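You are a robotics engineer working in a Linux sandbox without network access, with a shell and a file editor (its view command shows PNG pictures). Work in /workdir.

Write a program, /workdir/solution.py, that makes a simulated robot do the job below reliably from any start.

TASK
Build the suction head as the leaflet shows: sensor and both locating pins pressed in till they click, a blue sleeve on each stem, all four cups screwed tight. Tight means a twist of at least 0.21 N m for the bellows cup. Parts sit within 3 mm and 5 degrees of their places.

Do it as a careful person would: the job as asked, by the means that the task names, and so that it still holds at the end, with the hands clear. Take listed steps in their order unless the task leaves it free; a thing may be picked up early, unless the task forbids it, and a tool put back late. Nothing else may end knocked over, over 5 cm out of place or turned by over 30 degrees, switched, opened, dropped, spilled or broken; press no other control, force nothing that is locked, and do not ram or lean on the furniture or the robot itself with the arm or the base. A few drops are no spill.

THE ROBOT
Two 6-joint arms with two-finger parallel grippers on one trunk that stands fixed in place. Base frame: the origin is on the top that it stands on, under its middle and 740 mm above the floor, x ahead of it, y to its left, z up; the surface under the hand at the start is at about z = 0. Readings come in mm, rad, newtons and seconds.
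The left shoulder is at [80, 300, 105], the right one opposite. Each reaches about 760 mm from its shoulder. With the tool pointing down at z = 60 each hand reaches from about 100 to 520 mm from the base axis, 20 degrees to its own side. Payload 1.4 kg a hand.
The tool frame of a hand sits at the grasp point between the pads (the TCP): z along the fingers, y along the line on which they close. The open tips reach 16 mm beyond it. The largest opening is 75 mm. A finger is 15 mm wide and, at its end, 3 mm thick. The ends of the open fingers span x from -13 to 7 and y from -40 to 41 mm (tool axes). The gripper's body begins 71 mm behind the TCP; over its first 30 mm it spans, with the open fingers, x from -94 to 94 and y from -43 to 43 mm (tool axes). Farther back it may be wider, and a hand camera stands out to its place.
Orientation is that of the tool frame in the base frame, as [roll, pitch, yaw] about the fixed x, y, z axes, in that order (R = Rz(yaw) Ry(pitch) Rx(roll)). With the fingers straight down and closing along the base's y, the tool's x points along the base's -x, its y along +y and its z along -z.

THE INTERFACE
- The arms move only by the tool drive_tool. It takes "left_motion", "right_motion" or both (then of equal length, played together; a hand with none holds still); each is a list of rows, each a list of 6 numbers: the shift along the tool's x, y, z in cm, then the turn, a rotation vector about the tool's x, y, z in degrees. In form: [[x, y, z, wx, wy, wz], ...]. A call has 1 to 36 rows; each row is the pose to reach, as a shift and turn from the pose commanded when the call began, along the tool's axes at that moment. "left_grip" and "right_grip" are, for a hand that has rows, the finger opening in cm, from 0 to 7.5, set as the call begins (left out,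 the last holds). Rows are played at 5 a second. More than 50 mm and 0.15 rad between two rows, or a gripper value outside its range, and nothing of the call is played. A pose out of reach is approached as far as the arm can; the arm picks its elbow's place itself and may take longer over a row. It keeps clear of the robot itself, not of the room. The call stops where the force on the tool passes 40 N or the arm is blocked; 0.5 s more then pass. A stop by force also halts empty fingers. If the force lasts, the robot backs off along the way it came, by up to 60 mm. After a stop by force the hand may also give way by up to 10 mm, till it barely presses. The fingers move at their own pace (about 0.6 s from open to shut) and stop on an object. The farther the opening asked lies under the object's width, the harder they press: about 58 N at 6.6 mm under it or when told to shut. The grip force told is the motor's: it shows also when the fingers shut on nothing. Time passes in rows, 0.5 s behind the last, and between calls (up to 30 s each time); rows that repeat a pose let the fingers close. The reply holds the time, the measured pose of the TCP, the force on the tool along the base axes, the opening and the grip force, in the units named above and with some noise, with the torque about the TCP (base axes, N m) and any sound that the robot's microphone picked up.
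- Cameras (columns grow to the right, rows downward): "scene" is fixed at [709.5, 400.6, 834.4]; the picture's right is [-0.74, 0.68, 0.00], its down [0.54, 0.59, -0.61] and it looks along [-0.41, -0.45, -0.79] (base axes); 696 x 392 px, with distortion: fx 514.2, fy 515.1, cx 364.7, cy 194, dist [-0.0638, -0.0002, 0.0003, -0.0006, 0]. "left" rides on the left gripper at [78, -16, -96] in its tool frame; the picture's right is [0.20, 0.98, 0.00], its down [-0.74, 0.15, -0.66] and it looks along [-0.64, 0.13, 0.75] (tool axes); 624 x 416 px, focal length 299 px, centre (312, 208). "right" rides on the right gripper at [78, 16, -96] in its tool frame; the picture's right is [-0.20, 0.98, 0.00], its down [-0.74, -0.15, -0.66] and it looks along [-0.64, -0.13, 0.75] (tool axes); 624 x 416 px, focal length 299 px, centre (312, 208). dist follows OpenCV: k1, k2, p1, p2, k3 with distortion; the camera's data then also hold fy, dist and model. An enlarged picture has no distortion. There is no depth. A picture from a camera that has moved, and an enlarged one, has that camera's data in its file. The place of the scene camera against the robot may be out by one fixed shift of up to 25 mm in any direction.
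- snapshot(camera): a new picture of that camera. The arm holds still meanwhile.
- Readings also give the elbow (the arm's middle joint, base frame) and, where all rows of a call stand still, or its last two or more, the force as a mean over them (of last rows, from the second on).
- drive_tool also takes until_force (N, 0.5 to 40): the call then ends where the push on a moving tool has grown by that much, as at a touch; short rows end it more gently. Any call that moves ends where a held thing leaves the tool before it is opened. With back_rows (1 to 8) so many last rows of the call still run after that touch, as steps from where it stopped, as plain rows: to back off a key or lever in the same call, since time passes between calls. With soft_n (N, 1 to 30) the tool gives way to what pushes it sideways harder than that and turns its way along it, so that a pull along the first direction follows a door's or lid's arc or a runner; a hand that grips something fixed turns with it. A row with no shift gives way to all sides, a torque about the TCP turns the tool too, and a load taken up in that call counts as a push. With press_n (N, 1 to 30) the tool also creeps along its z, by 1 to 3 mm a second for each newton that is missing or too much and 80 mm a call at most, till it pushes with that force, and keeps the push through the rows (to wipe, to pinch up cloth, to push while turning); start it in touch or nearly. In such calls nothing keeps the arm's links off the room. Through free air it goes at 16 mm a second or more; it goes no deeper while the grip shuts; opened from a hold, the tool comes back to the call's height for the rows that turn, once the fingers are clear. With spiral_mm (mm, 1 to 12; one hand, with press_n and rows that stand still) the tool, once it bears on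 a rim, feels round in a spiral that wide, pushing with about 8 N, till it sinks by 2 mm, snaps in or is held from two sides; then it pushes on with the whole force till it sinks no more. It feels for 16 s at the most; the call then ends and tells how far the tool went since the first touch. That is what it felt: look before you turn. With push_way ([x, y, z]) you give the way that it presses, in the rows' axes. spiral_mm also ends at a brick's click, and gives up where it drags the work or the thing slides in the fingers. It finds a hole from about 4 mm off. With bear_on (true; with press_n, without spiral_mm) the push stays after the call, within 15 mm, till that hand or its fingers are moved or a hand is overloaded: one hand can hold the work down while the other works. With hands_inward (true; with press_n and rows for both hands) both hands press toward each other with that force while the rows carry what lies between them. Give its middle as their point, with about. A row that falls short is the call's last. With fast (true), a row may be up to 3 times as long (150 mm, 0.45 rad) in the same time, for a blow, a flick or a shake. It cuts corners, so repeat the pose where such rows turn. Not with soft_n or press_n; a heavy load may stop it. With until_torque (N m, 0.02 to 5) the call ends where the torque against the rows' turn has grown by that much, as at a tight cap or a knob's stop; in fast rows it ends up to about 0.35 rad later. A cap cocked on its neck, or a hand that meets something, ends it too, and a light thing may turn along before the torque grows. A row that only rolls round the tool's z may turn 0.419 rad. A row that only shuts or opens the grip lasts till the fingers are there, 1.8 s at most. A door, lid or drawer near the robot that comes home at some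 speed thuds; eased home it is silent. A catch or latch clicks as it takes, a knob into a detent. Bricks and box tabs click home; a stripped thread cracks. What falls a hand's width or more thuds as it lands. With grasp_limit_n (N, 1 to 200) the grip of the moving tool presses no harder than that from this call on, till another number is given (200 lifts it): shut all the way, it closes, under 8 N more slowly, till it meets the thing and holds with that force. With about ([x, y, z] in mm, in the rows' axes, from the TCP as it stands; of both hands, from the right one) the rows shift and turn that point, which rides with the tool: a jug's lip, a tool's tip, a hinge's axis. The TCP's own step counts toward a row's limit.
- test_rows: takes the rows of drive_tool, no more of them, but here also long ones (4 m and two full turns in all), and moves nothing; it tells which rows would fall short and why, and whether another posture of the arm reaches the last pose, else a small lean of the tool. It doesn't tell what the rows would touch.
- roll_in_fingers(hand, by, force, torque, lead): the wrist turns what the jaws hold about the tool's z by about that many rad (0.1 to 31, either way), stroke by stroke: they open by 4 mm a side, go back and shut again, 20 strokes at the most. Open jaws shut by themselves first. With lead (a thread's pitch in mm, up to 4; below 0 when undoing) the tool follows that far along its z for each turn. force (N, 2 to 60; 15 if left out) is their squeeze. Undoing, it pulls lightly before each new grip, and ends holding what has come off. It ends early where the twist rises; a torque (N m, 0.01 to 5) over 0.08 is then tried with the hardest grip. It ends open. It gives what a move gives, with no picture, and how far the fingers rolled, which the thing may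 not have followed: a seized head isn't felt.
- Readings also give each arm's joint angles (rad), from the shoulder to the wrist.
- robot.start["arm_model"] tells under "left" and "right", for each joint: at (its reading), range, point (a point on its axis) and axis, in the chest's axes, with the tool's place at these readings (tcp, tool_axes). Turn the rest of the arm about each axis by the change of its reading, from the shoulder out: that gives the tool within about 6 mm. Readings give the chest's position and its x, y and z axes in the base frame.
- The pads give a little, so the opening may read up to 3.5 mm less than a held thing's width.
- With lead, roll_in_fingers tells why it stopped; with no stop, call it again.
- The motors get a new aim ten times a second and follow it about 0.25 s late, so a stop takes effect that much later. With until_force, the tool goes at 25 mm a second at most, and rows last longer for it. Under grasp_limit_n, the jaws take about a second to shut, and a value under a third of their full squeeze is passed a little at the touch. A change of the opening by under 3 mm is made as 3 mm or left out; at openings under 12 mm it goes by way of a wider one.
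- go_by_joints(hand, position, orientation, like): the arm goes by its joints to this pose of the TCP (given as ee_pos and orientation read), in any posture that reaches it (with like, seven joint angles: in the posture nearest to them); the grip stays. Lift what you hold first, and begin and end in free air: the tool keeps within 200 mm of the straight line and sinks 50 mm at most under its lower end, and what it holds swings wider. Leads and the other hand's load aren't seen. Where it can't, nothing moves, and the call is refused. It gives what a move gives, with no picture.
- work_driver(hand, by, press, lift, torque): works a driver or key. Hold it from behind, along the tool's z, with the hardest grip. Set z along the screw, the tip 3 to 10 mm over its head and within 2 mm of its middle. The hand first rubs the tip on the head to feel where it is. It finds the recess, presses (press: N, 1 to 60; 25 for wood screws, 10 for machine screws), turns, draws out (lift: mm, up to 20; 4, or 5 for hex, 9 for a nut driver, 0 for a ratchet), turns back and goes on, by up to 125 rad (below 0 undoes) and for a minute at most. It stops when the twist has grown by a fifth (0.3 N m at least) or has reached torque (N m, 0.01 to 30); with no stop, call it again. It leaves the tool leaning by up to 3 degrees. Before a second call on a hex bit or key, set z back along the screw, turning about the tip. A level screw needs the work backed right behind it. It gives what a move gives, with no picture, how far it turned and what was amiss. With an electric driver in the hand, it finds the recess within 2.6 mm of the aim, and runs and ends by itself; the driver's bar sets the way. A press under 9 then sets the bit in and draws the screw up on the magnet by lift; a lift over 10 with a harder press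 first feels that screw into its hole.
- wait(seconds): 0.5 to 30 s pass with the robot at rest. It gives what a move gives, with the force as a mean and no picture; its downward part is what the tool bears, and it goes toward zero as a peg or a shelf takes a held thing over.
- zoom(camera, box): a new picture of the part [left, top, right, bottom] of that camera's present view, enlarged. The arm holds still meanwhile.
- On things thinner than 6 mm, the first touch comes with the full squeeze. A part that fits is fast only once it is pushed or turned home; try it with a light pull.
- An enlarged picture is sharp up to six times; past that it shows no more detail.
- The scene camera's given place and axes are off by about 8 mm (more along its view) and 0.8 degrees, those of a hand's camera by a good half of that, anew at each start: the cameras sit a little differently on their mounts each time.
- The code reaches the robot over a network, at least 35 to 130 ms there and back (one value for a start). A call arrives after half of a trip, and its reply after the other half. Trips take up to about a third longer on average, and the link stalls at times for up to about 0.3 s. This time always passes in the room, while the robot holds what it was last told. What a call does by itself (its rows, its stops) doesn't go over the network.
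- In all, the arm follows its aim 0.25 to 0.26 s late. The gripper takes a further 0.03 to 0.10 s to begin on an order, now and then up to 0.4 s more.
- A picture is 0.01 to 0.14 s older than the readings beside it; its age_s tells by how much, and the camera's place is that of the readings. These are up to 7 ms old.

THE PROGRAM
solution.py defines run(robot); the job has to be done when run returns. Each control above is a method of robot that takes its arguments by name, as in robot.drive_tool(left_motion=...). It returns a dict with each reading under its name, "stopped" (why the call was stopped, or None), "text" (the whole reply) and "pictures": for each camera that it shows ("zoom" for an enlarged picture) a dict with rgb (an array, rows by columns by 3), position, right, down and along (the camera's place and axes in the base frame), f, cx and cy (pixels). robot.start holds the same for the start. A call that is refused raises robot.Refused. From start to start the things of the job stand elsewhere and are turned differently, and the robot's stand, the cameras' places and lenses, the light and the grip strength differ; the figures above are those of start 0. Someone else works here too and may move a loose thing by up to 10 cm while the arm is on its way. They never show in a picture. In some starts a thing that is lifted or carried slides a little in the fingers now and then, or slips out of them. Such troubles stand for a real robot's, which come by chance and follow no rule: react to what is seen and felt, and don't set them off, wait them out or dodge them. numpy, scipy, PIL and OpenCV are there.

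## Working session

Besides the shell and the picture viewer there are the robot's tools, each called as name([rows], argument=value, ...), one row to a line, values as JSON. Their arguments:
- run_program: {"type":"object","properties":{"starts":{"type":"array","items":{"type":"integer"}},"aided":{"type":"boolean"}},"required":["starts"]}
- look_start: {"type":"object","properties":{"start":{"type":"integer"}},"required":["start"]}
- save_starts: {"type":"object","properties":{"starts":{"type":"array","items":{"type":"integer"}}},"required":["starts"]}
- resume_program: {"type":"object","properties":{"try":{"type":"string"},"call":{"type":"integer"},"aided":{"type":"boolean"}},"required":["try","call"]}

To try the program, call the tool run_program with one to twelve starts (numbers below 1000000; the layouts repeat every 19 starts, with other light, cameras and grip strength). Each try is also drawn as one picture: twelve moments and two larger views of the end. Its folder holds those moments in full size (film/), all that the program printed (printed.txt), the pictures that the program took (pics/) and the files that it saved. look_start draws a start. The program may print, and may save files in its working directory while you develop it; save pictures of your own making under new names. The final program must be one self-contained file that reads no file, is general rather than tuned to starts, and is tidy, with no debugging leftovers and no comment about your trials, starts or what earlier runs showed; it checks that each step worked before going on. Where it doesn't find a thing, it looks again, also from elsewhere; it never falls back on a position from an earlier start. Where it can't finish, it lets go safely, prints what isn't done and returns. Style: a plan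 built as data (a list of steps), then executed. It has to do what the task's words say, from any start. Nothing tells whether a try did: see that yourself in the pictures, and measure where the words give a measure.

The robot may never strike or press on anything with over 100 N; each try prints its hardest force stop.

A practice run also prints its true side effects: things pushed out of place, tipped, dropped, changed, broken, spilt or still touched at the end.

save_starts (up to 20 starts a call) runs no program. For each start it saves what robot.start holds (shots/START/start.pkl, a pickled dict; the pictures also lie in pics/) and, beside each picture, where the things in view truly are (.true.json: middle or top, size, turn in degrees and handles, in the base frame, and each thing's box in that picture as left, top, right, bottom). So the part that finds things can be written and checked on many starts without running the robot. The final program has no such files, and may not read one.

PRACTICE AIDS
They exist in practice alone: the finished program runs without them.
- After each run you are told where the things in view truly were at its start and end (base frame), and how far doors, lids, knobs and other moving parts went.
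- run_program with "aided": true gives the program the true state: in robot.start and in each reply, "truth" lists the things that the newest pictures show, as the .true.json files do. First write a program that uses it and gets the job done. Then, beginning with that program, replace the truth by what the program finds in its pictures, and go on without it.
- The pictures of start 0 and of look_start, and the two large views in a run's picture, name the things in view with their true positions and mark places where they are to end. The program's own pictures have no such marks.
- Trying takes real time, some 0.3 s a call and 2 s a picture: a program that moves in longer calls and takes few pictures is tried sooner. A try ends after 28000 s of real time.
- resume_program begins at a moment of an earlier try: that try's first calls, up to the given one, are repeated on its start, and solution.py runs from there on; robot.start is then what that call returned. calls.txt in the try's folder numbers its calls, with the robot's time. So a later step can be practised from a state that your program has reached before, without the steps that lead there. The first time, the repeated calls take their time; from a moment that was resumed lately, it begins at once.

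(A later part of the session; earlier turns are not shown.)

run_program(starts=[2,3,0,5])

```text
start 2: the program ran to its end; ended at 1114 s after 632 calls; force stops 0; side effects: none; picture: runs/014_start2/film.png
truly, at the start (base frame, mm): spacer sleeve middle [222.0, -119.0, 11.0], turned -46.0 degrees; spacer sleeve middle [286.0, -8.0, 11.0], turned -46.0 degrees; spacer sleeve middle [368.0, -359.0, 11.0], turned -51.0 degrees; spacer sleeve middle [434.0, -344.0, 11.0], turned -47.0 degrees; bellows cup middle [200.0, 16.0, 19.0], turned -150.0 degrees; bellows cup middle [415.0, -467.0, 19.0], turned -100.0 degrees; bellows cup middle [570.0, -404.0, 19.0], turned -159.0 degrees; locating pin middle [490.0, -239.0, 37.0], turned -133.0 degrees; locating pin middle [570.0, -313.0, 37.0], turned -133.0 degrees; part sensor middle [530.0, -276.0, 36.0], turned -133.0 degrees; leaflet middle [490.0, 12.0, 133.0], turned -49.0 degrees
truly, at the end (base frame, mm): spacer sleeve middle [382.0, -265.0, 69.0], turned -151.0 degrees; spacer sleeve middle [432.0, -214.0, 69.0], turned 126.0 degrees; spacer sleeve middle [336.0, -119.0, 69.0], turned -35.0 degrees; spacer sleeve middle [285.0, -170.0, 69.0], turned 7.0 degrees; bellows cup middle [65.0, -66.0, 19.0], turned -127.0 degrees; bellows cup middle [337.0, -119.0, 98.0], turned -93.0 degrees; bellows cup middle [286.0, -170.0, 98.0], turned 54.0 degrees; bellows cup middle [382.0, -266.0, 98.0], turned -100.0 degrees; locating pin middle [329.0, -222.0, 75.0], turned 158.0 degrees; locating pin middle [389.0, -162.0, 75.0], turned -150.0 degrees; part sensor middle [359.0, -192.0, 74.0], turned -9.0 degrees; leaflet middle [490.0, 12.0, 133.0], turned -49.0 degrees; pin holder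 middle [530.0, -276.0, 10.0], turned -43.0 degrees
SETBACK cup (68, -36) the fingers do not get down round the cup
SETBACK cup (68, 36) the fingers do not get down round the cup
SETBACK cup (68, 36) the fingers do not get down round the cup
SETBACK cup (68, 36) the cup is no longer under the fingers
SETBACK cup (68, 36) the fingers do not get down round the cup
SETBACK cup (68, 36) the fingers do not get down round the cup
SETBACK cup (68, 36) the fingers do not get down round the cup
Stopped: the fingers do not get down round the cup. Not done:
  start on thread: cup at (68, 36) on the plate
  tighten: cup at (68, 36) on the plate
cpu 55 calls 632

start 3: the program ran to its end; ended at 1225 s after 598 calls; force stops 0; side effects: none; picture: runs/014_start3/film.png
truly, at the start (base frame, mm): spacer sleeve middle [232.0, 283.0, 11.0], turned -150.0 degrees; spacer sleeve middle [436.0, 216.0, 11.0], turned -102.0 degrees; spacer sleeve middle [79.0, -10.0, 11.0], turned -109.0 degrees; spacer sleeve middle [188.0, 51.0, 11.0], turned -109.0 degrees; bellows cup middle [309.0, 311.0, 19.0], turned 148.0 degrees; bellows cup middle [454.0, 311.0, 19.0], turned 109.0 degrees; bellows cup middle [60.0, -147.0, 19.0], turned 116.0 degrees; bellows cup middle [93.0, -92.0, 19.0], turned 131.0 degrees; locating pin middle [298.0, -79.0, 37.0], turned 125.0 degrees; locating pin middle [208.0, -142.0, 37.0], turned 125.0 degrees; part sensor middle [253.0, -111.0, 36.0], turned 125.0 degrees; pin holder middle [253.0, -111.0, 10.0], turned -145.0 degrees; leaflet middle [578.0, 48.0, 133.0], turned -123.0 degrees
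truly, at the end (base frame, mm): spacer sleeve middle [229.0, 42.0, 69.0], turned 94.0 degrees; spacer sleeve middle [279.0, -9.0, 69.0], turned 84.0 degrees; bellows cup middle [376.0, 88.0, 98.0], turned -158.0 degrees; bellows cup middle [325.0, 139.0, 98.0], turned 167.0 degrees; bellows cup middle [60.0, -147.0, 19.0], turned 116.0 degrees; bellows cup middle [229.0, 42.0, 98.0], turned 64.0 degrees; locating pin middle [273.0, 95.0, 75.0], turned 169.0 degrees; locating pin middle [332.0, 35.0, 75.0], turned 16.0 degrees; part sensor middle [303.0, 65.0, 74.0], turned -47.0 degrees; pin holder middle [253.0, -110.0, 10.0], turned -145.0 degrees; leaflet middle [578.0, 48.0, 133.0], turned -123.0 degrees
SETBACK sleeve (68, -36) the way to the sleeve's place is not free
SETBACK cup (68, 36) the fingers do not get down round the cup
SETBACK cup (68, 36) the fingers do not get down round the cup
SETBACK cup (68, 36) the fingers do not get down round the cup
SETBACK cup (68, 36) the left arm finds no free way
SETBACK cup (68, 36) the left arm finds no free way
SETBACK cup (68, 36) the left arm finds no free way
Stopped: the left arm finds no free way. Not done:
  start on thread: cup at (68, 36) on the plate
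  tighten: cup at (68, 36) on the plate
cpu 105 calls 598

start 0: the program did not end by itself; ended at 210 s after 146 calls; force stops 0; side effects: none; picture: runs/014_start0/film.png
truly, at the start (base frame, mm): spacer sleeve middle [498.0, 76.0, 11.0], turned 171.0 degrees; spacer sleeve middle [538.0, -44.0, 11.0], turned -178.0 degrees; spacer sleeve middle [278.0, 68.0, 11.0], turned -176.0 degrees; spacer sleeve middle [211.0, 36.0, 11.0], turned -164.0 degrees; bellows cup middle [623.0, 10.0, 19.0], turned 122.0 degrees; bellows cup middle [616.0, -59.0, 19.0], turned 78.0 degrees; bellows cup middle [181.0, 94.0, 19.0], turned 69.0 degrees; bellows cup middle [87.0, 72.0, 19.0], turned 54.0 degrees; locating pin middle [260.0, -161.0, 37.0], turned 73.0 degrees; locating pin middle [154.0, -129.0, 37.0], turned 73.0 degrees; part sensor middle [207.0, -145.0, 36.0], turned 73.0 degrees; leaflet middle [436.0, -341.0, 133.0], turned -177.0 degrees; pin holder middle [207.0, -145.0, 10.0], turned 163.0 degrees
truly, at the end (base frame, mm): spacer sleeve middle [498.0, 76.0, 11.0], turned 171.0 degrees; spacer sleeve middle [538.0, -44.0, 11.0], turned -178.0 degrees; spacer sleeve middle [278.0, 68.0, 11.0], turned -176.0 degrees; spacer sleeve middle [211.0, 36.0, 11.0], turned -164.0 degrees; bellows cup middle [623.0, 10.0, 19.0], turned 122.0 degrees; bellows cup middle [616.0, -59.0, 19.0], turned 78.0 degrees; bellows cup middle [181.0, 94.0, 19.0], turned 69.0 degrees; bellows cup middle [87.0, 72.0, 19.0], turned 54.0 degrees; locating pin middle [260.0, -161.0, 37.0], turned 73.0 degrees; locating pin middle [360.0, -26.0, 75.0], turned 134.0 degrees; part sensor middle [360.0, -68.0, 74.0], turned -179.0 degrees; pin holder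 middle [207.0, -145.0, 10.0], turned 163.0 degrees; leaflet middle [436.0, -341.0, 133.0], turned -177.0 degrees

start 5: the program ran to its end; ended at 314 s after 238 calls; force stops 0; side effects: none; picture: runs/014_start5/film.png
truly, at the start (base frame, mm): spacer sleeve middle [115.0, -125.0, 11.0], turned -23.0 degrees; spacer sleeve middle [371.0, -52.0, 11.0], turned -48.0 degrees; spacer sleeve middle [320.0, -431.0, 11.0], turned -51.0 degrees; spacer sleeve middle [441.0, -274.0, 11.0], turned -60.0 degrees; bellows cup middle [52.0, -77.0, 19.0], turned -101.0 degrees; bellows cup middle [311.0, 4.0, 19.0], turned -140.0 degrees; bellows cup middle [381.0, -412.0, 19.0], turned -113.0 degrees; bellows cup middle [474.0, -448.0, 19.0], turned -168.0 degrees; locating pin middle [553.0, -276.0, 37.0], turned -149.0 degrees; locating pin middle [609.0, -371.0, 37.0], turned -149.0 degrees; part sensor middle [581.0, -324.0, 36.0], turned -149.0 degrees; leaflet middle [548.0, -19.0, 133.0], turned -44.0 degrees
truly, at the end (base frame, mm): spacer sleeve middle [115.0, -125.0, 11.0], turned -23.0 degrees; spacer sleeve middle [371.0, -52.0, 11.0], turned -48.0 degrees; spacer sleeve middle [320.0, -431.0, 11.0], turned -51.0 degrees; spacer sleeve middle [441.0, -274.0, 11.0], turned -60.0 degrees; bellows cup middle [311.0, 4.0, 19.0], turned -140.0 degrees; bellows cup middle [381.0, -412.0, 19.0], turned -113.0 degrees; bellows cup middle [474.0, -448.0, 19.0], turned -168.0 degrees; locating pin middle [330.0, -222.0, 75.0], turned -139.0 degrees; locating pin middle [167.0, 38.0, 29.0], turned -70.0 degrees; part sensor middle [359.0, -192.0, 74.0], turned -150.0 degrees; leaflet middle [548.0, -19.0, 133.0], turned -44.0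 degrees
! slid [ 1.15 -0.24 -5.39] [-0.09 -0.92] 0.41 0.69 #12
SETBACK locating pin (0, 42) the locating pin is not made out in the fingers
SETBACK locating pin (0, 42) the locating pin is not made out in the fingers
SETBACK locating pin (0, 42) the locating pin is not made out in the fingers
SETBACK locating pin (0, 42) the locating pin is not made out in the fingers
SETBACK locating pin (0, 42) the locating pin is not made out in the fingers
SETBACK locating pin (0, 42) the locating pin is not made out in the fingers
Stopped: the locating pin is not made out in the fingers. Not done:
  press in: locating pin at (0, 42) on the plate
  slide on: sleeve at (-68, -36) on the plate
  slide on: sleeve at (-68, 36) on the plate
  slide on: sleeve at (68, -36) on the plate
  slide on: sleeve at (68, 36) on the plate
  start on thread: cup at (-68, -36) on the plate
  tighten: cup at (-68, -36) on the plate
  start on thread: cup at (-68, 36) on the plate
  tighten: cup at (-68, 36) on the plate
  start on thread: cup at (68, -36) on the plate
  tighten: cup at (68, -36) on the plate
  start on thread: cup at (68, 36) on the plate
  tighten: cup at (68, 36) on the plate
cpu 21 calls 238
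```

```bash
cd /workdir && ls && wc -l src/*.py && cat src/a_base.py src/c_things.py src/e_reach.py
```

```text
build.py
cal.py
cal2.py
cal3.py
calls.py
dev.py
devtail.py
dv.py
e1.py
e2.py
e3.py
e4.py
ed.py
f1.py
f2.py
f3.py
f4.py
f5.py
f6.py
f7.py
f8.py
fr.py
fr2.py
g1.py
k1.py
kin0.py
l1.py
maps.py
mont.py
p1.py
p2.py
pics
r1.py
r2.py
replay.py
runs
shots
show.py
solution.py
src
start0
t1.py
t2.py
t3.py
t4.py
v
vis0.py
x1.py
xlib.py
   88 src/a_base.py
  113 src/b_shapes.py
   71 src/c_things.py
  184 src/d_vision.py
  181 src/e_reach.py
  245 src/f_bench.py
  234 src/g_arm.py
  298 src/h_work.py
  219 src/i_job.py
  195 src/j_fit.py
   36 src/k_run.py
 1864 total
"""Builds the suction head: sensor, two locating pins, four sleeves, four cups.

Lengths are in mm and angles in rad. A pose is a 4 x 4 matrix. Every part is found with the
scene camera, measured with the hand camera before the grip and again in the fingers, and
lined up with the plate as the same camera sees it.
"""
import itertools
from dataclasses import dataclass, field

import cv2
import numpy as np
from scipy.sparse.csgraph import dijkstra
from scipy.spatial.transform import Rotation

UP = np.array([0.0, 0.0, 1.0])
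DEG = np.pi / 180


class Setback(Exception):
    """An attempt that did not work; it may be made again."""


class Stop(Setback):
    """A move that ended before its last row."""


# ---------------------------------------------------------------- poses

def turn(axis, angle):
    """Rotation matrix about the x, y or z axis."""
    c, s = np.cos(angle), np.sin(angle)
    return np.array({"x": [[1, 0, 0], [0, c, -s], [0, s, c]],
                     "y": [[c, 0, s], [0, 1, 0], [-s, 0, c]],
                     "z": [[c, -s, 0], [s, c, 0], [0, 0, 1]]}[axis])


def pose(position=(0, 0, 0), axes=None):
    matrix = np.eye(4)
    matrix[:3, 3] = position
    if axes is not None:
        matrix[:3, :3] = axes
    return matrix


def small_pose(six):
    """Pose from a shift and a rotation vector."""
    return pose(six[:3], cv2.Rodrigues(np.array(six[3:], float))[0])


def six_of(matrix):
    return np.r_[matrix[:3, 3], Rotation.from_matrix(matrix[:3, :3]).as_rotvec()]


def inverse(matrix):
    return pose(-matrix[:3, :3].T @ matrix[:3, 3], matrix[:3, :3].T)


def apply(matrix, points):
    return np.asarray(points, float) @ matrix[:3, :3].T + matrix[:3, 3]


def shifted(matrix, offset):
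    return pose(matrix[:3, 3] + offset, matrix[:3, :3])


def flat_pose(x, y, yaw=0.0, z=0.0):
    return pose((x, y, z), turn("z", yaw))


def bearing(vector):
    return np.arctan2(vector[1], vector[0])


def norm(vector):
    return np.linalg.norm(vector, axis=-1)


def unit(vector):
    return vector / np.maximum(norm(vector), 1e-9)[..., None]


def wrapped(angle):
    return (angle + np.pi) % (2 * np.pi) - np.pi


def jacobian(function, x, step=1e-4):
    value = function(x)
    return value, np.stack([(function(x + step * e) - value) / step for e in np.eye(len(x))], -1)


# ---------------------------------------------------------------- the things of the job

SLEEVE = Turned([(10.5, 0), (10.5, 22)], rings=[(10.5, 0), (10.5, 22), (4.5, 22)], flanks=[0])
SENSOR = Turned([(8, 0), (9, 1), (9, 11.99), (12, 12), (12, 49.5), (10.6, 49.51), (10.6, 55), (9.5, 56)],
                rings=[(9, 1), (12, 12), (12, 49.5), (10.6, 55)], flanks=[1, 3])
PIN = Turned([(4.5, 0), (6, 2), (6, 11.99), (9, 12), (9, 42), (3, 58)],
             rings=[(6, 2), (9, 12), (3, 58)], flanks=[1, 3, 4])
CUP = Turned([(15.9, 0), (15.9, 14.2), (9, 14.21), (12.9, 17.9), (9, 22), (12.9, 26), (9, 30), (14.8, 36.6),
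              (14.8, 37.4)], rings=[(15.9, 0), (15.9, 14.2), (12.9, 17.9), (12.9, 26), (14.8, 37.1)], flanks=[0])
STEM = Turned([(3.95, 0), (3.95, 29.4), (3.3, 30)], rings=[(3.95, 0), (3.3, 30)], flanks=[0])
PLATE_TOP = 58.0
STEM_PLACES = [(x, y) for x in (-68, 68) for y in (-36, 36)]
PLATE = Slab(92, 58, 15.3, [((0, 0), 9.3), ((0, -42), 6.3), ((0, 42), 6.3)])
PLATE_BLOCK = Slab(91, 57, PLATE_TOP, [])
FITTING = np.array([(x, y, z) for x in (90, 116) for y in (-8, 8) for z in (-16, 0)], float)
HOLDER_TOP, HOLDER_DEPTH = 20.0, 12.0
HOLDER = Slab(80, 28, 20, [((0, 0), 9.3), ((-55, 0), 6.3), ((55, 0), 6.3)])
HOLDER_SLOTS = [-55.0, 0.0, 55.0]
BOARD = pose((0, -96.5, 0), turn("x", np.arctan2(265, 134.5)))
BOARD_HEIGHT = 297
DRAWINGS = [(-147, 198, 80, 34, 1.0), (-49, 198, 80, 34, 0.5), (49, 198, 80, 34, 0.5), (148, 198, 80, 34, 0.5),
            (-148, 42, 70, 30, 0.3), (-25, 55, 100, 40, 0.7), (121, 66, 126, 83, 1.0)]
LEAFLET_FACES = [((1, 0, 0), 210), ((-1, 0, 0), 210), ((0, -0.892, 0.452), 86), ((0, 0.976, 0.217), 94), (UP, 265)]
LEAFLET_CORNERS = np.array([(x, y, z) for x in (-210, 210) for y, z in ((-96.5, 0), (38, 265), (96.5, 0))])
MAST = np.array([(*point, 30) for point in np.linspace((0, 0, 70), (-148, 0, 555), 14)] + [(0, 0, 25, 48)])


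@dataclass(frozen=True)
class Kind:
    """A kind of part. Its foot meets its seat at the height mouth over the plate and ends at home."""
    name: str
    shape: Turned
    width: float
    hold: float
    mouth: float
    home: float


SENSORS = Kind("sensor", SENSOR, width=24, hold=28, mouth=0, home=-12)
PINS = Kind("locating pin", PIN, width=18, hold=27, mouth=0, home=-12)
SLEEVES = Kind("sleeve", SLEEVE, width=21, hold=11, mouth=30, home=0)
CUPS = Kind("cup", CUP, width=31, hold=8, mouth=30, home=22)


class Fingers:
    """The two fingers at an opening, in the tool's frame."""

    TIP = 16.0

    def __init__(self, opening):
        self.opening = opening

    def corner(self, side, x, outward, z):
        return np.array([x, side * (self.opening / 2 + outward), z])

    def edges(self, eye):
        outer = [(7, 2.5, 14), (7, 7.0, -12.1), (7, 18.4, -40)]
        inner = [(7, 2.5, 14), (7, 0, 16), (-4.8, 0, 16), (-16.8, 0, 2.6), (-43.2, 0, -35)]
        return joined([line(self.corner(side, *a), self.corner(side, *b), 1.5)
                       for side in (-1, 1) for path in (outer, inner) for a, b in zip(path, path[1:])])

    def hulls(self):
        """Convex pieces that cover the fingers and the body behind them."""
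        tip = [(7, 0, 16), (7, 3, 16), (-5, 0, 16), (-5, 3, 16)]
        waist = [(7, 0, -12), (7, 7, -12), (-28, 0, -12), (-28, 7, -12)]
        root = [(x, outward, z) for x in (8, -60) for outward in (0, 25) for z in (-50, -64)]
        body = [(x, y, z) for x in (10, -94) for y in (-65, 65) for z in (-54, -75)]
        return [np.array([self.corner(side, *p) for p in piece])
                for side in (-1, 1) for piece in (tip + waist, waist + root)] + [np.array(body, float)]


# ---------------------------------------------------------------- the arms' geometry
# A posture is six angles: swing, shoulder, elbow, wrist pitch, wrist tilt, roll.

BASES = {"left": np.array([60.0, 300.0, 105.0]), "right": np.array([60.0, -300.0, 105.0])}
SHOULDER_OUT, UPPER_ARM, FOREARM, WRIST_DROP = 20.0, 264.0, np.array([245.0, 0, 60.0]), 74.0
WRIST_TO_TCP = np.array([44.0, 0, 166.3])
LOWEST = np.array([-2.5, -0.45, 0.75, -1.536, -1.5, -2.059])
HIGHEST = np.array([2.5, 2.059, 3.054, 1.536, 1.5, 2.059])
LEVERS = np.array([380.0, 380, 330, 240, 170, 110])
DOWN = np.diag([-1.0, 1, -1])


def turns(axis, angles):
    return Rotation.from_euler(axis, np.reshape(angles, (-1, 1))).as_matrix()


def links(hand, postures):
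    """The shoulder, elbow and wrist points, the wrist's axes and the tool's pose for each posture."""
    q = np.atleast_2d(postures)
    swing = turns("z", q[:, 0])
    shoulder = BASES[hand] + swing[:, :, 0] * SHOULDER_OUT
    elbow = shoulder + (swing @ turns("y", q[:, 1]))[:, :, 2] * UPPER_ARM
    knuckle = elbow + swing @ turns("y", q[:, 1] + q[:, 2] - np.pi / 2) @ FOREARM
    wrist_axes = swing @ turns("y", q[:, 1:4].sum(1) - np.pi)
    wrist = knuckle - wrist_axes[:, :, 2] * WRIST_DROP
    tool = np.tile(np.eye(4), (len(q), 1, 1))
    tool[:, :3, :3] = wrist_axes @ turns("x", q[:, 4]) @ turns("z", q[:, 5]) @ DOWN
    tool[:, :3, 3] = wrist + tool[:, :3, :3] @ WRIST_TO_TCP
    return shoulder, elbow, knuckle, wrist, wrist_axes, tool


def tool_of(hand, posture):
    return links(hand, posture)[-1][0]


def posture_of(hand, tool):
    """The posture that puts the tool there, or None; joint ends are not looked at."""
    wrist = tool[:3, 3] - tool[:3, :3] @ WRIST_TO_TCP - BASES[hand]
    swing = bearing(wrist)
    rest = turn("z", -swing) @ tool[:3, :3] @ DOWN
    pitch = np.arctan2(rest[0, 2], rest[2, 2])
    out = norm(wrist[:2]) - SHOULDER_OUT + WRIST_DROP * np.sin(pitch)
    high = wrist[2] + WRIST_DROP * np.cos(pitch)
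    span = np.hypot(out, high)
    cosine = (UPPER_ARM ** 2 + span ** 2 - FOREARM @ FOREARM) / (2 * UPPER_ARM * span)
    if abs(cosine) >= 1:
        return None
    shoulder = np.arctan2(out, high) - np.arccos(cosine)
    elbow = (np.arctan2(out - UPPER_ARM * np.sin(shoulder), high - UPPER_ARM * np.cos(shoulder))
             + np.arctan2(FOREARM[2], FOREARM[0]) - shoulder)
    return np.array([swing, shoulder, elbow, pitch + np.pi - shoulder - elbow,
                     -np.arcsin(rest[1, 2]), np.arctan2(rest[1, 0], rest[1, 1])])


def leeway(posture):
    """How far the posture is from the joints' ends; a nearly straight elbow counts as an end."""
    return min((posture - LOWEST).min(), (HIGHEST - posture).min())


def hand_axes(heading, lean=0.0):
    """Tool axes with the camera looking along the heading and the fingers leaning that way."""
    return turn("z", heading) @ turn("y", -lean) @ DOWN


def hand_balls(hand, opening):
    """Balls (x, y, z, radius) that fill the gripper and its camera, in the tool's frame."""
    balls = []
    for z, back, thick in [(14.5, -4, 3), (8, -10, 4), (1, -17, 5.5), (-7, -28, 6.5), (-16, -42, 9),
                           (-27, -60, 13), (-40, -86, 19), (-54, -84, 25)]:
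        for x in np.linspace(back, 7 - thick / 2, 2 + int(-back / (thick + 3))):
            balls += [(x, side * (opening + thick) / 2, z, thick / 2) for side in (-1, 1)]
    wide = max(opening / 2 + 25, 43) - 16
    balls += [(x, y, -76, 19) for x in (-79, -55, -31, -7) for y in np.linspace(-wide, wide, 4)]
    balls += [(-44, 0, z, 35) for z in (-110, -140)] + [(-82, 0, -105, 18)]
    camera = np.array([85, 17 if hand == "right" else -17, -104])
    balls += [(*(camera + k * (np.array([-15, 0, -125]) - camera)), 9) for k in (0.25, 0.5, 0.75)]
    return np.array(balls + [(*camera, 19)], float)


def arm_balls(hand, postures, carried):
    """Centres and radii of balls that fill the arm; those carried by the tool come first."""
    shoulder, elbow, knuckle, wrist, wrist_axes, tool = links(hand, postures)
    moved = np.einsum("nij,kj->nki", tool[:, :3, :3], carried[:, :3]) + tool[:, None, :3, 3]
    rest = [(wrist, 40), (wrist + 62 * wrist_axes[:, :, 0], 38)]
    rest += [(elbow + k * (knuckle - elbow), 48) for k in np.linspace(0, 1, 6)]
    rest += [(shoulder + k * (elbow - shoulder), 42) for k in (-0.3, 0, 0.2, 0.4, 0.6, 0.8)]
    centres = np.concatenate([moved, np.stack([c for c, _ in rest], 1)], 1)
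    return centres, np.r_[carried[:, 3], [r for _, r in rest]]


class Obstacles:
    """What an arm has to keep off: convex blocks, upright posts and balls."""

    def __init__(self):
        self.blocks, self.posts, self.balls = [], [], np.zeros((0, 4))

    def add_block(self, place, faces):
        """Faces are (outward normal, distance from the origin) in the block's own frame."""
        normals = np.array([n for n, _ in faces], float) @ place[:3, :3].T
        self.blocks.append((normals, np.array([d for _, d in faces]) + normals @ place[:3, 3]))

    def add_box(self, place, half_x, half_y, top=0.0):
        self.add_block(place, [((1, 0, 0), half_x), ((-1, 0, 0), half_x), ((0, 1, 0), half_y),
                               ((0, -1, 0), half_y), (UP, top)])

    def add_post(self, position, radius, top):
        self.posts.append((position[0], position[1], radius, top))

    def distance(self, points, reach=150.0):
        """The distance of each point from the nearest obstacle, up to the reach."""
        flat = points.reshape(-1, 3)
        least = np.full(len(flat), reach)
        low, high = flat.min(0) - reach, flat.max(0) + reach
        for normals, offsets in self.blocks:
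            least = np.minimum(least, (flat @ normals.T - offsets).max(1))
        for x, y, radius, top in self.posts:
            if low[0] < x < high[0] and low[1] < y < high[1] and low[2] < top:
                aside, above = np.hypot(flat[:, 0] - x, flat[:, 1] - y) - radius, flat[:, 2] - top
                least = np.minimum(least, np.where((aside > 0) & (above > 0), np.hypot(aside, above),
                                                   np.maximum(aside, above)))
        for ball in self.balls[((self.balls[:, :3] > low) & (self.balls[:, :3] < high)).all(1)]:
            least = np.minimum(least, norm(flat - ball[:3]) - ball[3])
        return least.reshape(points.shape[:-1])

    def clearance(self, arm, postures, carried, floor=0.0):
        """The least gap of the arm in each posture to the obstacles, the floor and itself.

        The fingertips may come close to the table itself.
        """
        centres, radii = arm.fill(postures, carried)
        moving, count = centres[:, :-6], len(carried)
        above = moving[..., 2] - floor + 12 * (radii[:-6] < 3.5) * (floor == 0)
        gaps = np.minimum(self.distance(moving, 100.0), above) - radii[:-6]
        bulky = np.flatnonzero(carried[:, 3] > 9)
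        own = norm(centres[:, bulky, None] - centres[:, None, count + 8:]) - radii[bulky, None] - radii[-1]
        return np.minimum(gaps.min(1), own.min((1, 2)))


def travel(a, b):
    """About how far the hand goes between two postures."""
    return norm((np.asarray(a) - b) * LEVERS)


def between(a, b, step):
    return np.linspace(a, b, 2 + int(travel(a, b) / step))


def find_way(clearance, start, goal, wanted=22.0):
    """Postures that lead from start to goal with a gap that grows to the wanted one, or None."""
    ends = np.minimum(clearance(np.array([start, goal])), wanted) - 1.5

    def is_free(postures):
        needed = np.minimum(ends[0] + 0.1 * travel(postures, start), ends[1] + 0.1 * travel(postures, goal))
        return clearance(postures) >= np.minimum(needed, wanted)

    if is_free(between(start, goal, 10)).all():
        return [start, goal]
    random = np.random.default_rng(0)
    for spread in (40, 80, 140, 220):
        share = np.clip(random.uniform(-0.3, 1.3, (300, 1)), 0, 1)
        scatter = random.normal(size=(300, 6)) * random.uniform(0.3, 1, (300, 1)) * [0.6, 1, 1, 0.7, 0.15, 0.5]
        nodes = np.clip(start + share * (goal - start) + scatter * spread / LEVERS, LOWEST + 0.06, HIGHEST - 0.06)
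        nodes = np.vstack([start, goal, nodes[is_free(nodes)][:70]])
        cost, known = travel(nodes[:, None], nodes[None]) + 25.0, set()
        for _ in range(250):
            before = dijkstra(cost, indices=1, return_predecessors=True)[1]
            if before[0] < 0:
                break
            route = [0]
            while route[-1] != 1:
                route.append(before[route[-1]])
            for a, b in zip(route, route[1:]):
                if (a, b) not in known and not is_free(between(nodes[a], nodes[b], 10)).all():
                    cost[a, b] = cost[b, a] = np.inf
                    break
                known.add((a, b))
            else:
                return list(nodes[route])
    return None
```

```bash
cd /workdir && cat src/g_arm.py
```

```text
# ---------------------------------------------------------------- one arm

FRICTION = np.array([3.0, 10.5, 9.5, 6.0, 5.0, 6.5]) / 1000
STIFFNESS = np.array([80.0, 80.0, 80.0, 10.0, 10.0, 10.0])
OPEN = 75.0
# What calibration finds: the joints' offsets, the tool's residual pose, and how the whole arm is
# shifted and turned about the place that its TCP has in the reference posture.
REFERENCE = np.array([0, 0.44, 1.35, 1.35, 0, 0])
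FAULTS_EXPECTED = np.array([[0, 0.019, 0, 0, 0, 0], [0, 0, -3, 0, -0.007, 0], [0, 0, 1, -0.002, -0.02, 0]])
FAULTS_SPREAD = np.array([[0.007, 0.008, 0.01, 0.045, 0.04, 0.04], [0.6, 0.6, 1.2, 0.004, 0.004, 0.004],
                          [1.5, 1.5, 1.5, 0.005, 0.006, 0.006]])


def frames_for(hand, faults):
    """The poses that go before and behind the arm's ideal one to give the tool's true pose."""
    end = small_pose(faults[1])
    ideal, faulty = tool_of(hand, REFERENCE), tool_of(hand, REFERENCE + faults[0]) @ end
    return pose(ideal[:3, 3]) @ small_pose(faults[2]) @ pose(-faulty[:3, 3]), end


class Arm:
    """An arm with soft joints. Its postures and poses are true ones: readings plus calibration."""

    def __init__(self, robot, hand):
        self.robot, self.hand = robot, hand
        self.faults, self.sightings = FAULTS_EXPECTED, []
        self.stand, self.end = frames_for(hand, self.faults)
        self.heard = ""
        self.take_readings(robot.start)
        self.aim, self.opening = self.read, OPEN
        self.told_mount = inverse(tool_of(hand, self.read)) @ View(robot.start["pictures"][hand]).told
        self.mount, self.mount_fits = self.told_mount, []
        self.held = self.grip = self.taken_with = None

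    def take_readings(self, reply):
        axes = Rotation.from_euler("xyz", reply[self.hand + "_orientation"]).as_matrix()
        self.read = posture_of(self.hand, pose(reply[self.hand + "_ee_pos"], axes))
        self.width = reply[self.hand + "_width"]
        self.force = np.array(reply[self.hand + "_contact_force"])
        self.torque = np.array(reply[self.hand + "_wrist_torque"])
        self.heard += reply["text"].partition("heard")[2].split("\n")[0]

    @property
    def posture(self):
        return self.read + self.faults[0]

    @property
    def tool(self):
        return self.tool_in(self.posture)

    def tool_in(self, posture):
        return self.stand @ tool_of(self.hand, posture) @ self.end

    def posture_for(self, tool, tipping=0.0):
        """The posture for the tool's pose, tipped outward by up to so much if need be; or None."""
        axis = unit(np.cross(tool[:3, 3] - BASES[self.hand], UP))
        for angle in np.arange(0, tipping + 1e-6, 2 * DEG):
            tipped = pose(tool[:3, 3], cv2.Rodrigues(axis * angle)[0] @ tool[:3, :3])
            posture = posture_of(self.hand, inverse(self.stand) @ tipped @ inverse(self.end))
            if posture is not None and leeway(posture - self.faults[0]) > 0.03:
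                return posture
        return None

    def reach(self, tool):
        """The posture for a pose that has to be reached."""
        posture = self.posture_for(tool)
        if posture is None:
            raise Setback("a pose is out of reach")
        return posture

    def column(self, tool, heights, straight=0.0):
        """Postures with the tool raised by these heights, unturned up to straight; or None."""
        postures = []
        for height in heights:
            postures.append(self.posture_for(shifted(tool, UP * height), 0.5 * DEG * max(height - straight, 0)))
            if postures[-1] is None:
                return None
        return postures

    def carried(self, opening, kind=None, grip=None):
        """Balls that fill the hand and what it holds."""
        balls = hand_balls(self.hand, opening)
        if kind is not None:
            radius = kind.shape.radius
            axis = np.linspace(0.7 * radius, kind.shape.height - 0.7 * radius, 4)[:, None] * UP
            balls = np.vstack([balls, np.c_[apply(grip, axis), np.full(4, radius)]])
        return np.c_[apply(self.end, balls[:, :3]), balls[:, 3]]

    def fill(self, postures, carried):
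        """Centres and radii of the balls that fill the arm in each posture."""
        centres, radii = arm_balls(self.hand, postures, carried)
        return apply(self.stand, centres), radii

    def balls(self, posture=None):
        """Balls that fill the whole arm in a posture, or as it stands."""
        centres, radii = self.fill(self.posture if posture is None else posture, self.carried(self.width))
        return np.vstack([np.c_[centres[0], radii], [(*BASES[self.hand][:2], 30, 50)]])

    # -- moving

    def drive(self, aims, opening=None, **options):
        """Commands the joints through these readings, one row each."""
        while len(aims):
            back = inverse(tool_of(self.hand, self.aim))
            rows = [six_of(back @ tool_of(self.hand, aim)) / np.repeat([10, DEG], 3) for aim in aims[:36]]
            rows = list(itertools.takewhile(lambda row: norm(row[3:]) < 160, rows))
            order = {self.hand + "_motion": np.round(rows, 4).tolist()}
            if opening is not None:
                self.opening, order[self.hand + "_grip"], opening = opening, float(opening) / 10, None
            reply = self.robot.drive_tool(**order, **options)
            self.take_readings(reply)
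            self.aim, aims = aims[len(rows) - 1], aims[len(rows):]
            if reply["stopped"]:
                self.aim = self.read + self.lead_for((0, 0, 0), -self.force, -self.torque)
                raise Stop(f"the {self.hand} arm stopped: {reply['stopped']}")

    def follow(self, path, step=24.0, opening=None, push=None, **options):
        """Leads the joints along the postures, each ahead by its friction.

        A push is a further lead of the joints, built up on the way; with one, the hand may be held back.
        """
        start = before = turning = self.posture
        slack = np.clip(self.aim - self.read, -FRICTION, FRICTION)
        lead, aims, way = self.aim - self.read - slack, [], np.sign(slack)
        for goal in path:
            count = int(max(travel(before, goal) / step, np.abs(goal - before).sum() / 0.13)) + 1
            for posture in np.linspace(before, goal, count + 1)[1:]:
                moving = np.abs(posture - before) > 2e-5
                turning = np.where(moving & (np.sign(posture - before) != way), before, turning)
                way = np.where(moving, np.sign(posture - before), way)
                slack = np.clip(slack + 60 * (posture - before), -FRICTION, FRICTION)
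                aims.append(posture - self.faults[0] + slack)
                before = posture
        aims = np.array(aims) + np.linspace(lead, np.zeros(6) if push is None else push, len(aims) + 1)[1:]
        self.drive(self.in_rows(aims) + [aims[-1]], opening, **options)
        if push is None:
            sliding = ((self.posture - turning) * way > 1e-3) & ((self.posture != start) | (turning != start))
            self.aim = self.read + np.where(sliding, way * FRICTION, np.clip(self.aim - self.read, -FRICTION, FRICTION))

    def in_rows(self, aims, step=45.0):
        """The aims, with more between them where one row would be too long."""
        rows = [self.aim]
        for aim in aims:
            change = six_of(inverse(tool_of(self.hand, rows[-1])) @ tool_of(self.hand, aim))
            count = int(max(norm(change[:3]) / step, norm(change[3:]) / 0.14)) + 1
            rows += list(np.linspace(rows[-1], aim, count + 1)[1:])
        return rows[1:]

    def relax(self):
        """Stops bearing on anything."""
        self.follow([self.posture])

    def set_fingers(self, opening):
        self.drive([self.aim] * 3, opening)
        if opening:
            self.aim = self.read + np.clip(self.aim - self.read, -FRICTION, FRICTION)

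    def holds(self, kind):
        """Whether the fingers are shut on something as wide as a part of this kind."""
        return self.opening == 0 and abs(self.width + 1.4 - kind.width) < 2.2

    def lead_for(self, point, force=(0, 0, 0), torque=(0, 0, 0)):
        """How far the joints have to be led to bear on a point of the tool with a force and a torque."""
        tool = self.tool

        def motion(posture):
            moved = self.tool_in(posture)
            return np.r_[apply(moved, point) / 1000, six_of(moved @ inverse(tool))[3:]]

        return np.r_[force, torque] @ jacobian(motion, self.posture)[1] / STIFFNESS

    def ease_onto(self, tool):
        """Comes down to the pose so that every joint arrives as it moves when the tool goes on down."""
        ends = self.column(tool, (0, 6))
        if ends is None:
            raise Setback("a pose is out of reach")
        goal, way = ends[0], ends[0] - ends[1]
        lead_in = np.where(way >= 0, 1, -1) * np.maximum(np.abs(way), 2.5 / LEVERS)
        self.follow([goal - lead_in, goal - 0.5 * lead_in], step=5)
        self.follow([goal], step=3)

    # -- looking

    def look(self, *boxes):
        """The hand camera's picture, then enlargements of these boxes."""
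        pictures = [self.robot.snapshot(camera=self.hand)["pictures"][self.hand]]
        pictures += [self.robot.zoom(camera=self.hand, box=box)["pictures"]["zoom"] for box in boxes]
        views = [View(picture) for picture in pictures]
        if len(self.mount_fits) < 3 and self.width > OPEN - 1:
            self.find_mount(views[0])
        for view in views:
            view.camera = self.tool @ self.mount
            for hull in Fingers(self.width).hulls():
                view.block(apply(self.tool, hull), 2 * view.f / views[0].f)
        return views

    def box_round(self, room_points, margin=12):
        """The box of the hand camera's picture that will show these points."""
        seen = apply(inverse(self.tool @ self.mount), room_points)
        size = np.array(self.robot.start["pictures"][self.hand]["rgb"].shape[1::-1])
        pixels = seen[:, :2] / np.maximum(seen[:, 2:], 1) * self.robot.start["pictures"][self.hand]["f"] + size / 2
        half = size * np.clip(((np.ptp(pixels, axis=0) / 2 + margin) / size).max(), 0.12, 0.5)
        middle = np.clip((pixels.min(0) + pixels.max(0)) / 2, half, size - half)
        return [int(v) for v in (*(middle - half), *(middle + half))]

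    def find_mount(self, view):
        """Finds how the camera sits on the hand from where it shows the open fingers."""
        fit = find_edges([view], Fingers(OPEN), lambda x: inverse(self.told_mount @ small_pose(x)), np.zeros(6),
                         np.array([3, 3, 5, 0.006, 0.006, 0.006]), grid((9, 1), (9, 1), (12, 4), 0, 0, 0))
        if fit.share > 0.7:
            self.mount_fits.append(fit.x)
            self.mount = self.told_mount @ small_pose(np.median(self.mount_fits, 0))

    def calibrate(self, plate, spread):
        """Fits the arm's faults and the plate's place to all sightings of the plate; returns that place."""
        def misfit(x):
            stand, end = frames_for(self.hand, x[:18].reshape(3, 6))
            cameras = stand @ links(self.hand, reads + x[:6])[-1] @ end @ self.mount
            errors = inverse(plate @ flat_pose(*x[18:])) @ cameras @ seen
            gaps = np.c_[errors[:, :3, 3] / 0.6, Rotation.from_matrix(errors[:, :3, :3]).as_rotvec() / 0.004]
            return np.r_[(gaps / (1 + np.mean(gaps ** 2, 1, keepdims=True) / 4) ** 0.25).ravel(),
                         (x - np.r_[FAULTS_EXPECTED.ravel(), 0, 0, 0]) / np.r_[FAULTS_SPREAD.ravel(), spread]]

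        reads, seen = (np.array(column) for column in zip(*self.sightings))
        x = np.r_[self.faults.ravel(), 0, 0, 0]
        for _ in range(5):
            gaps, slope = jacobian(misfit, x, 1e-6)
            x = x - np.linalg.lstsq(slope, gaps, rcond=None)[0]
        self.faults = x[:18].reshape(3, 6)
        self.stand, self.end = frames_for(self.hand, self.faults)
        DUMP['sightings', self.hand] = (list(self.sightings), self.mount, plate @ flat_pose(*x[18:]))  #DEV
        return plate @ flat_pose(*x[18:])
```

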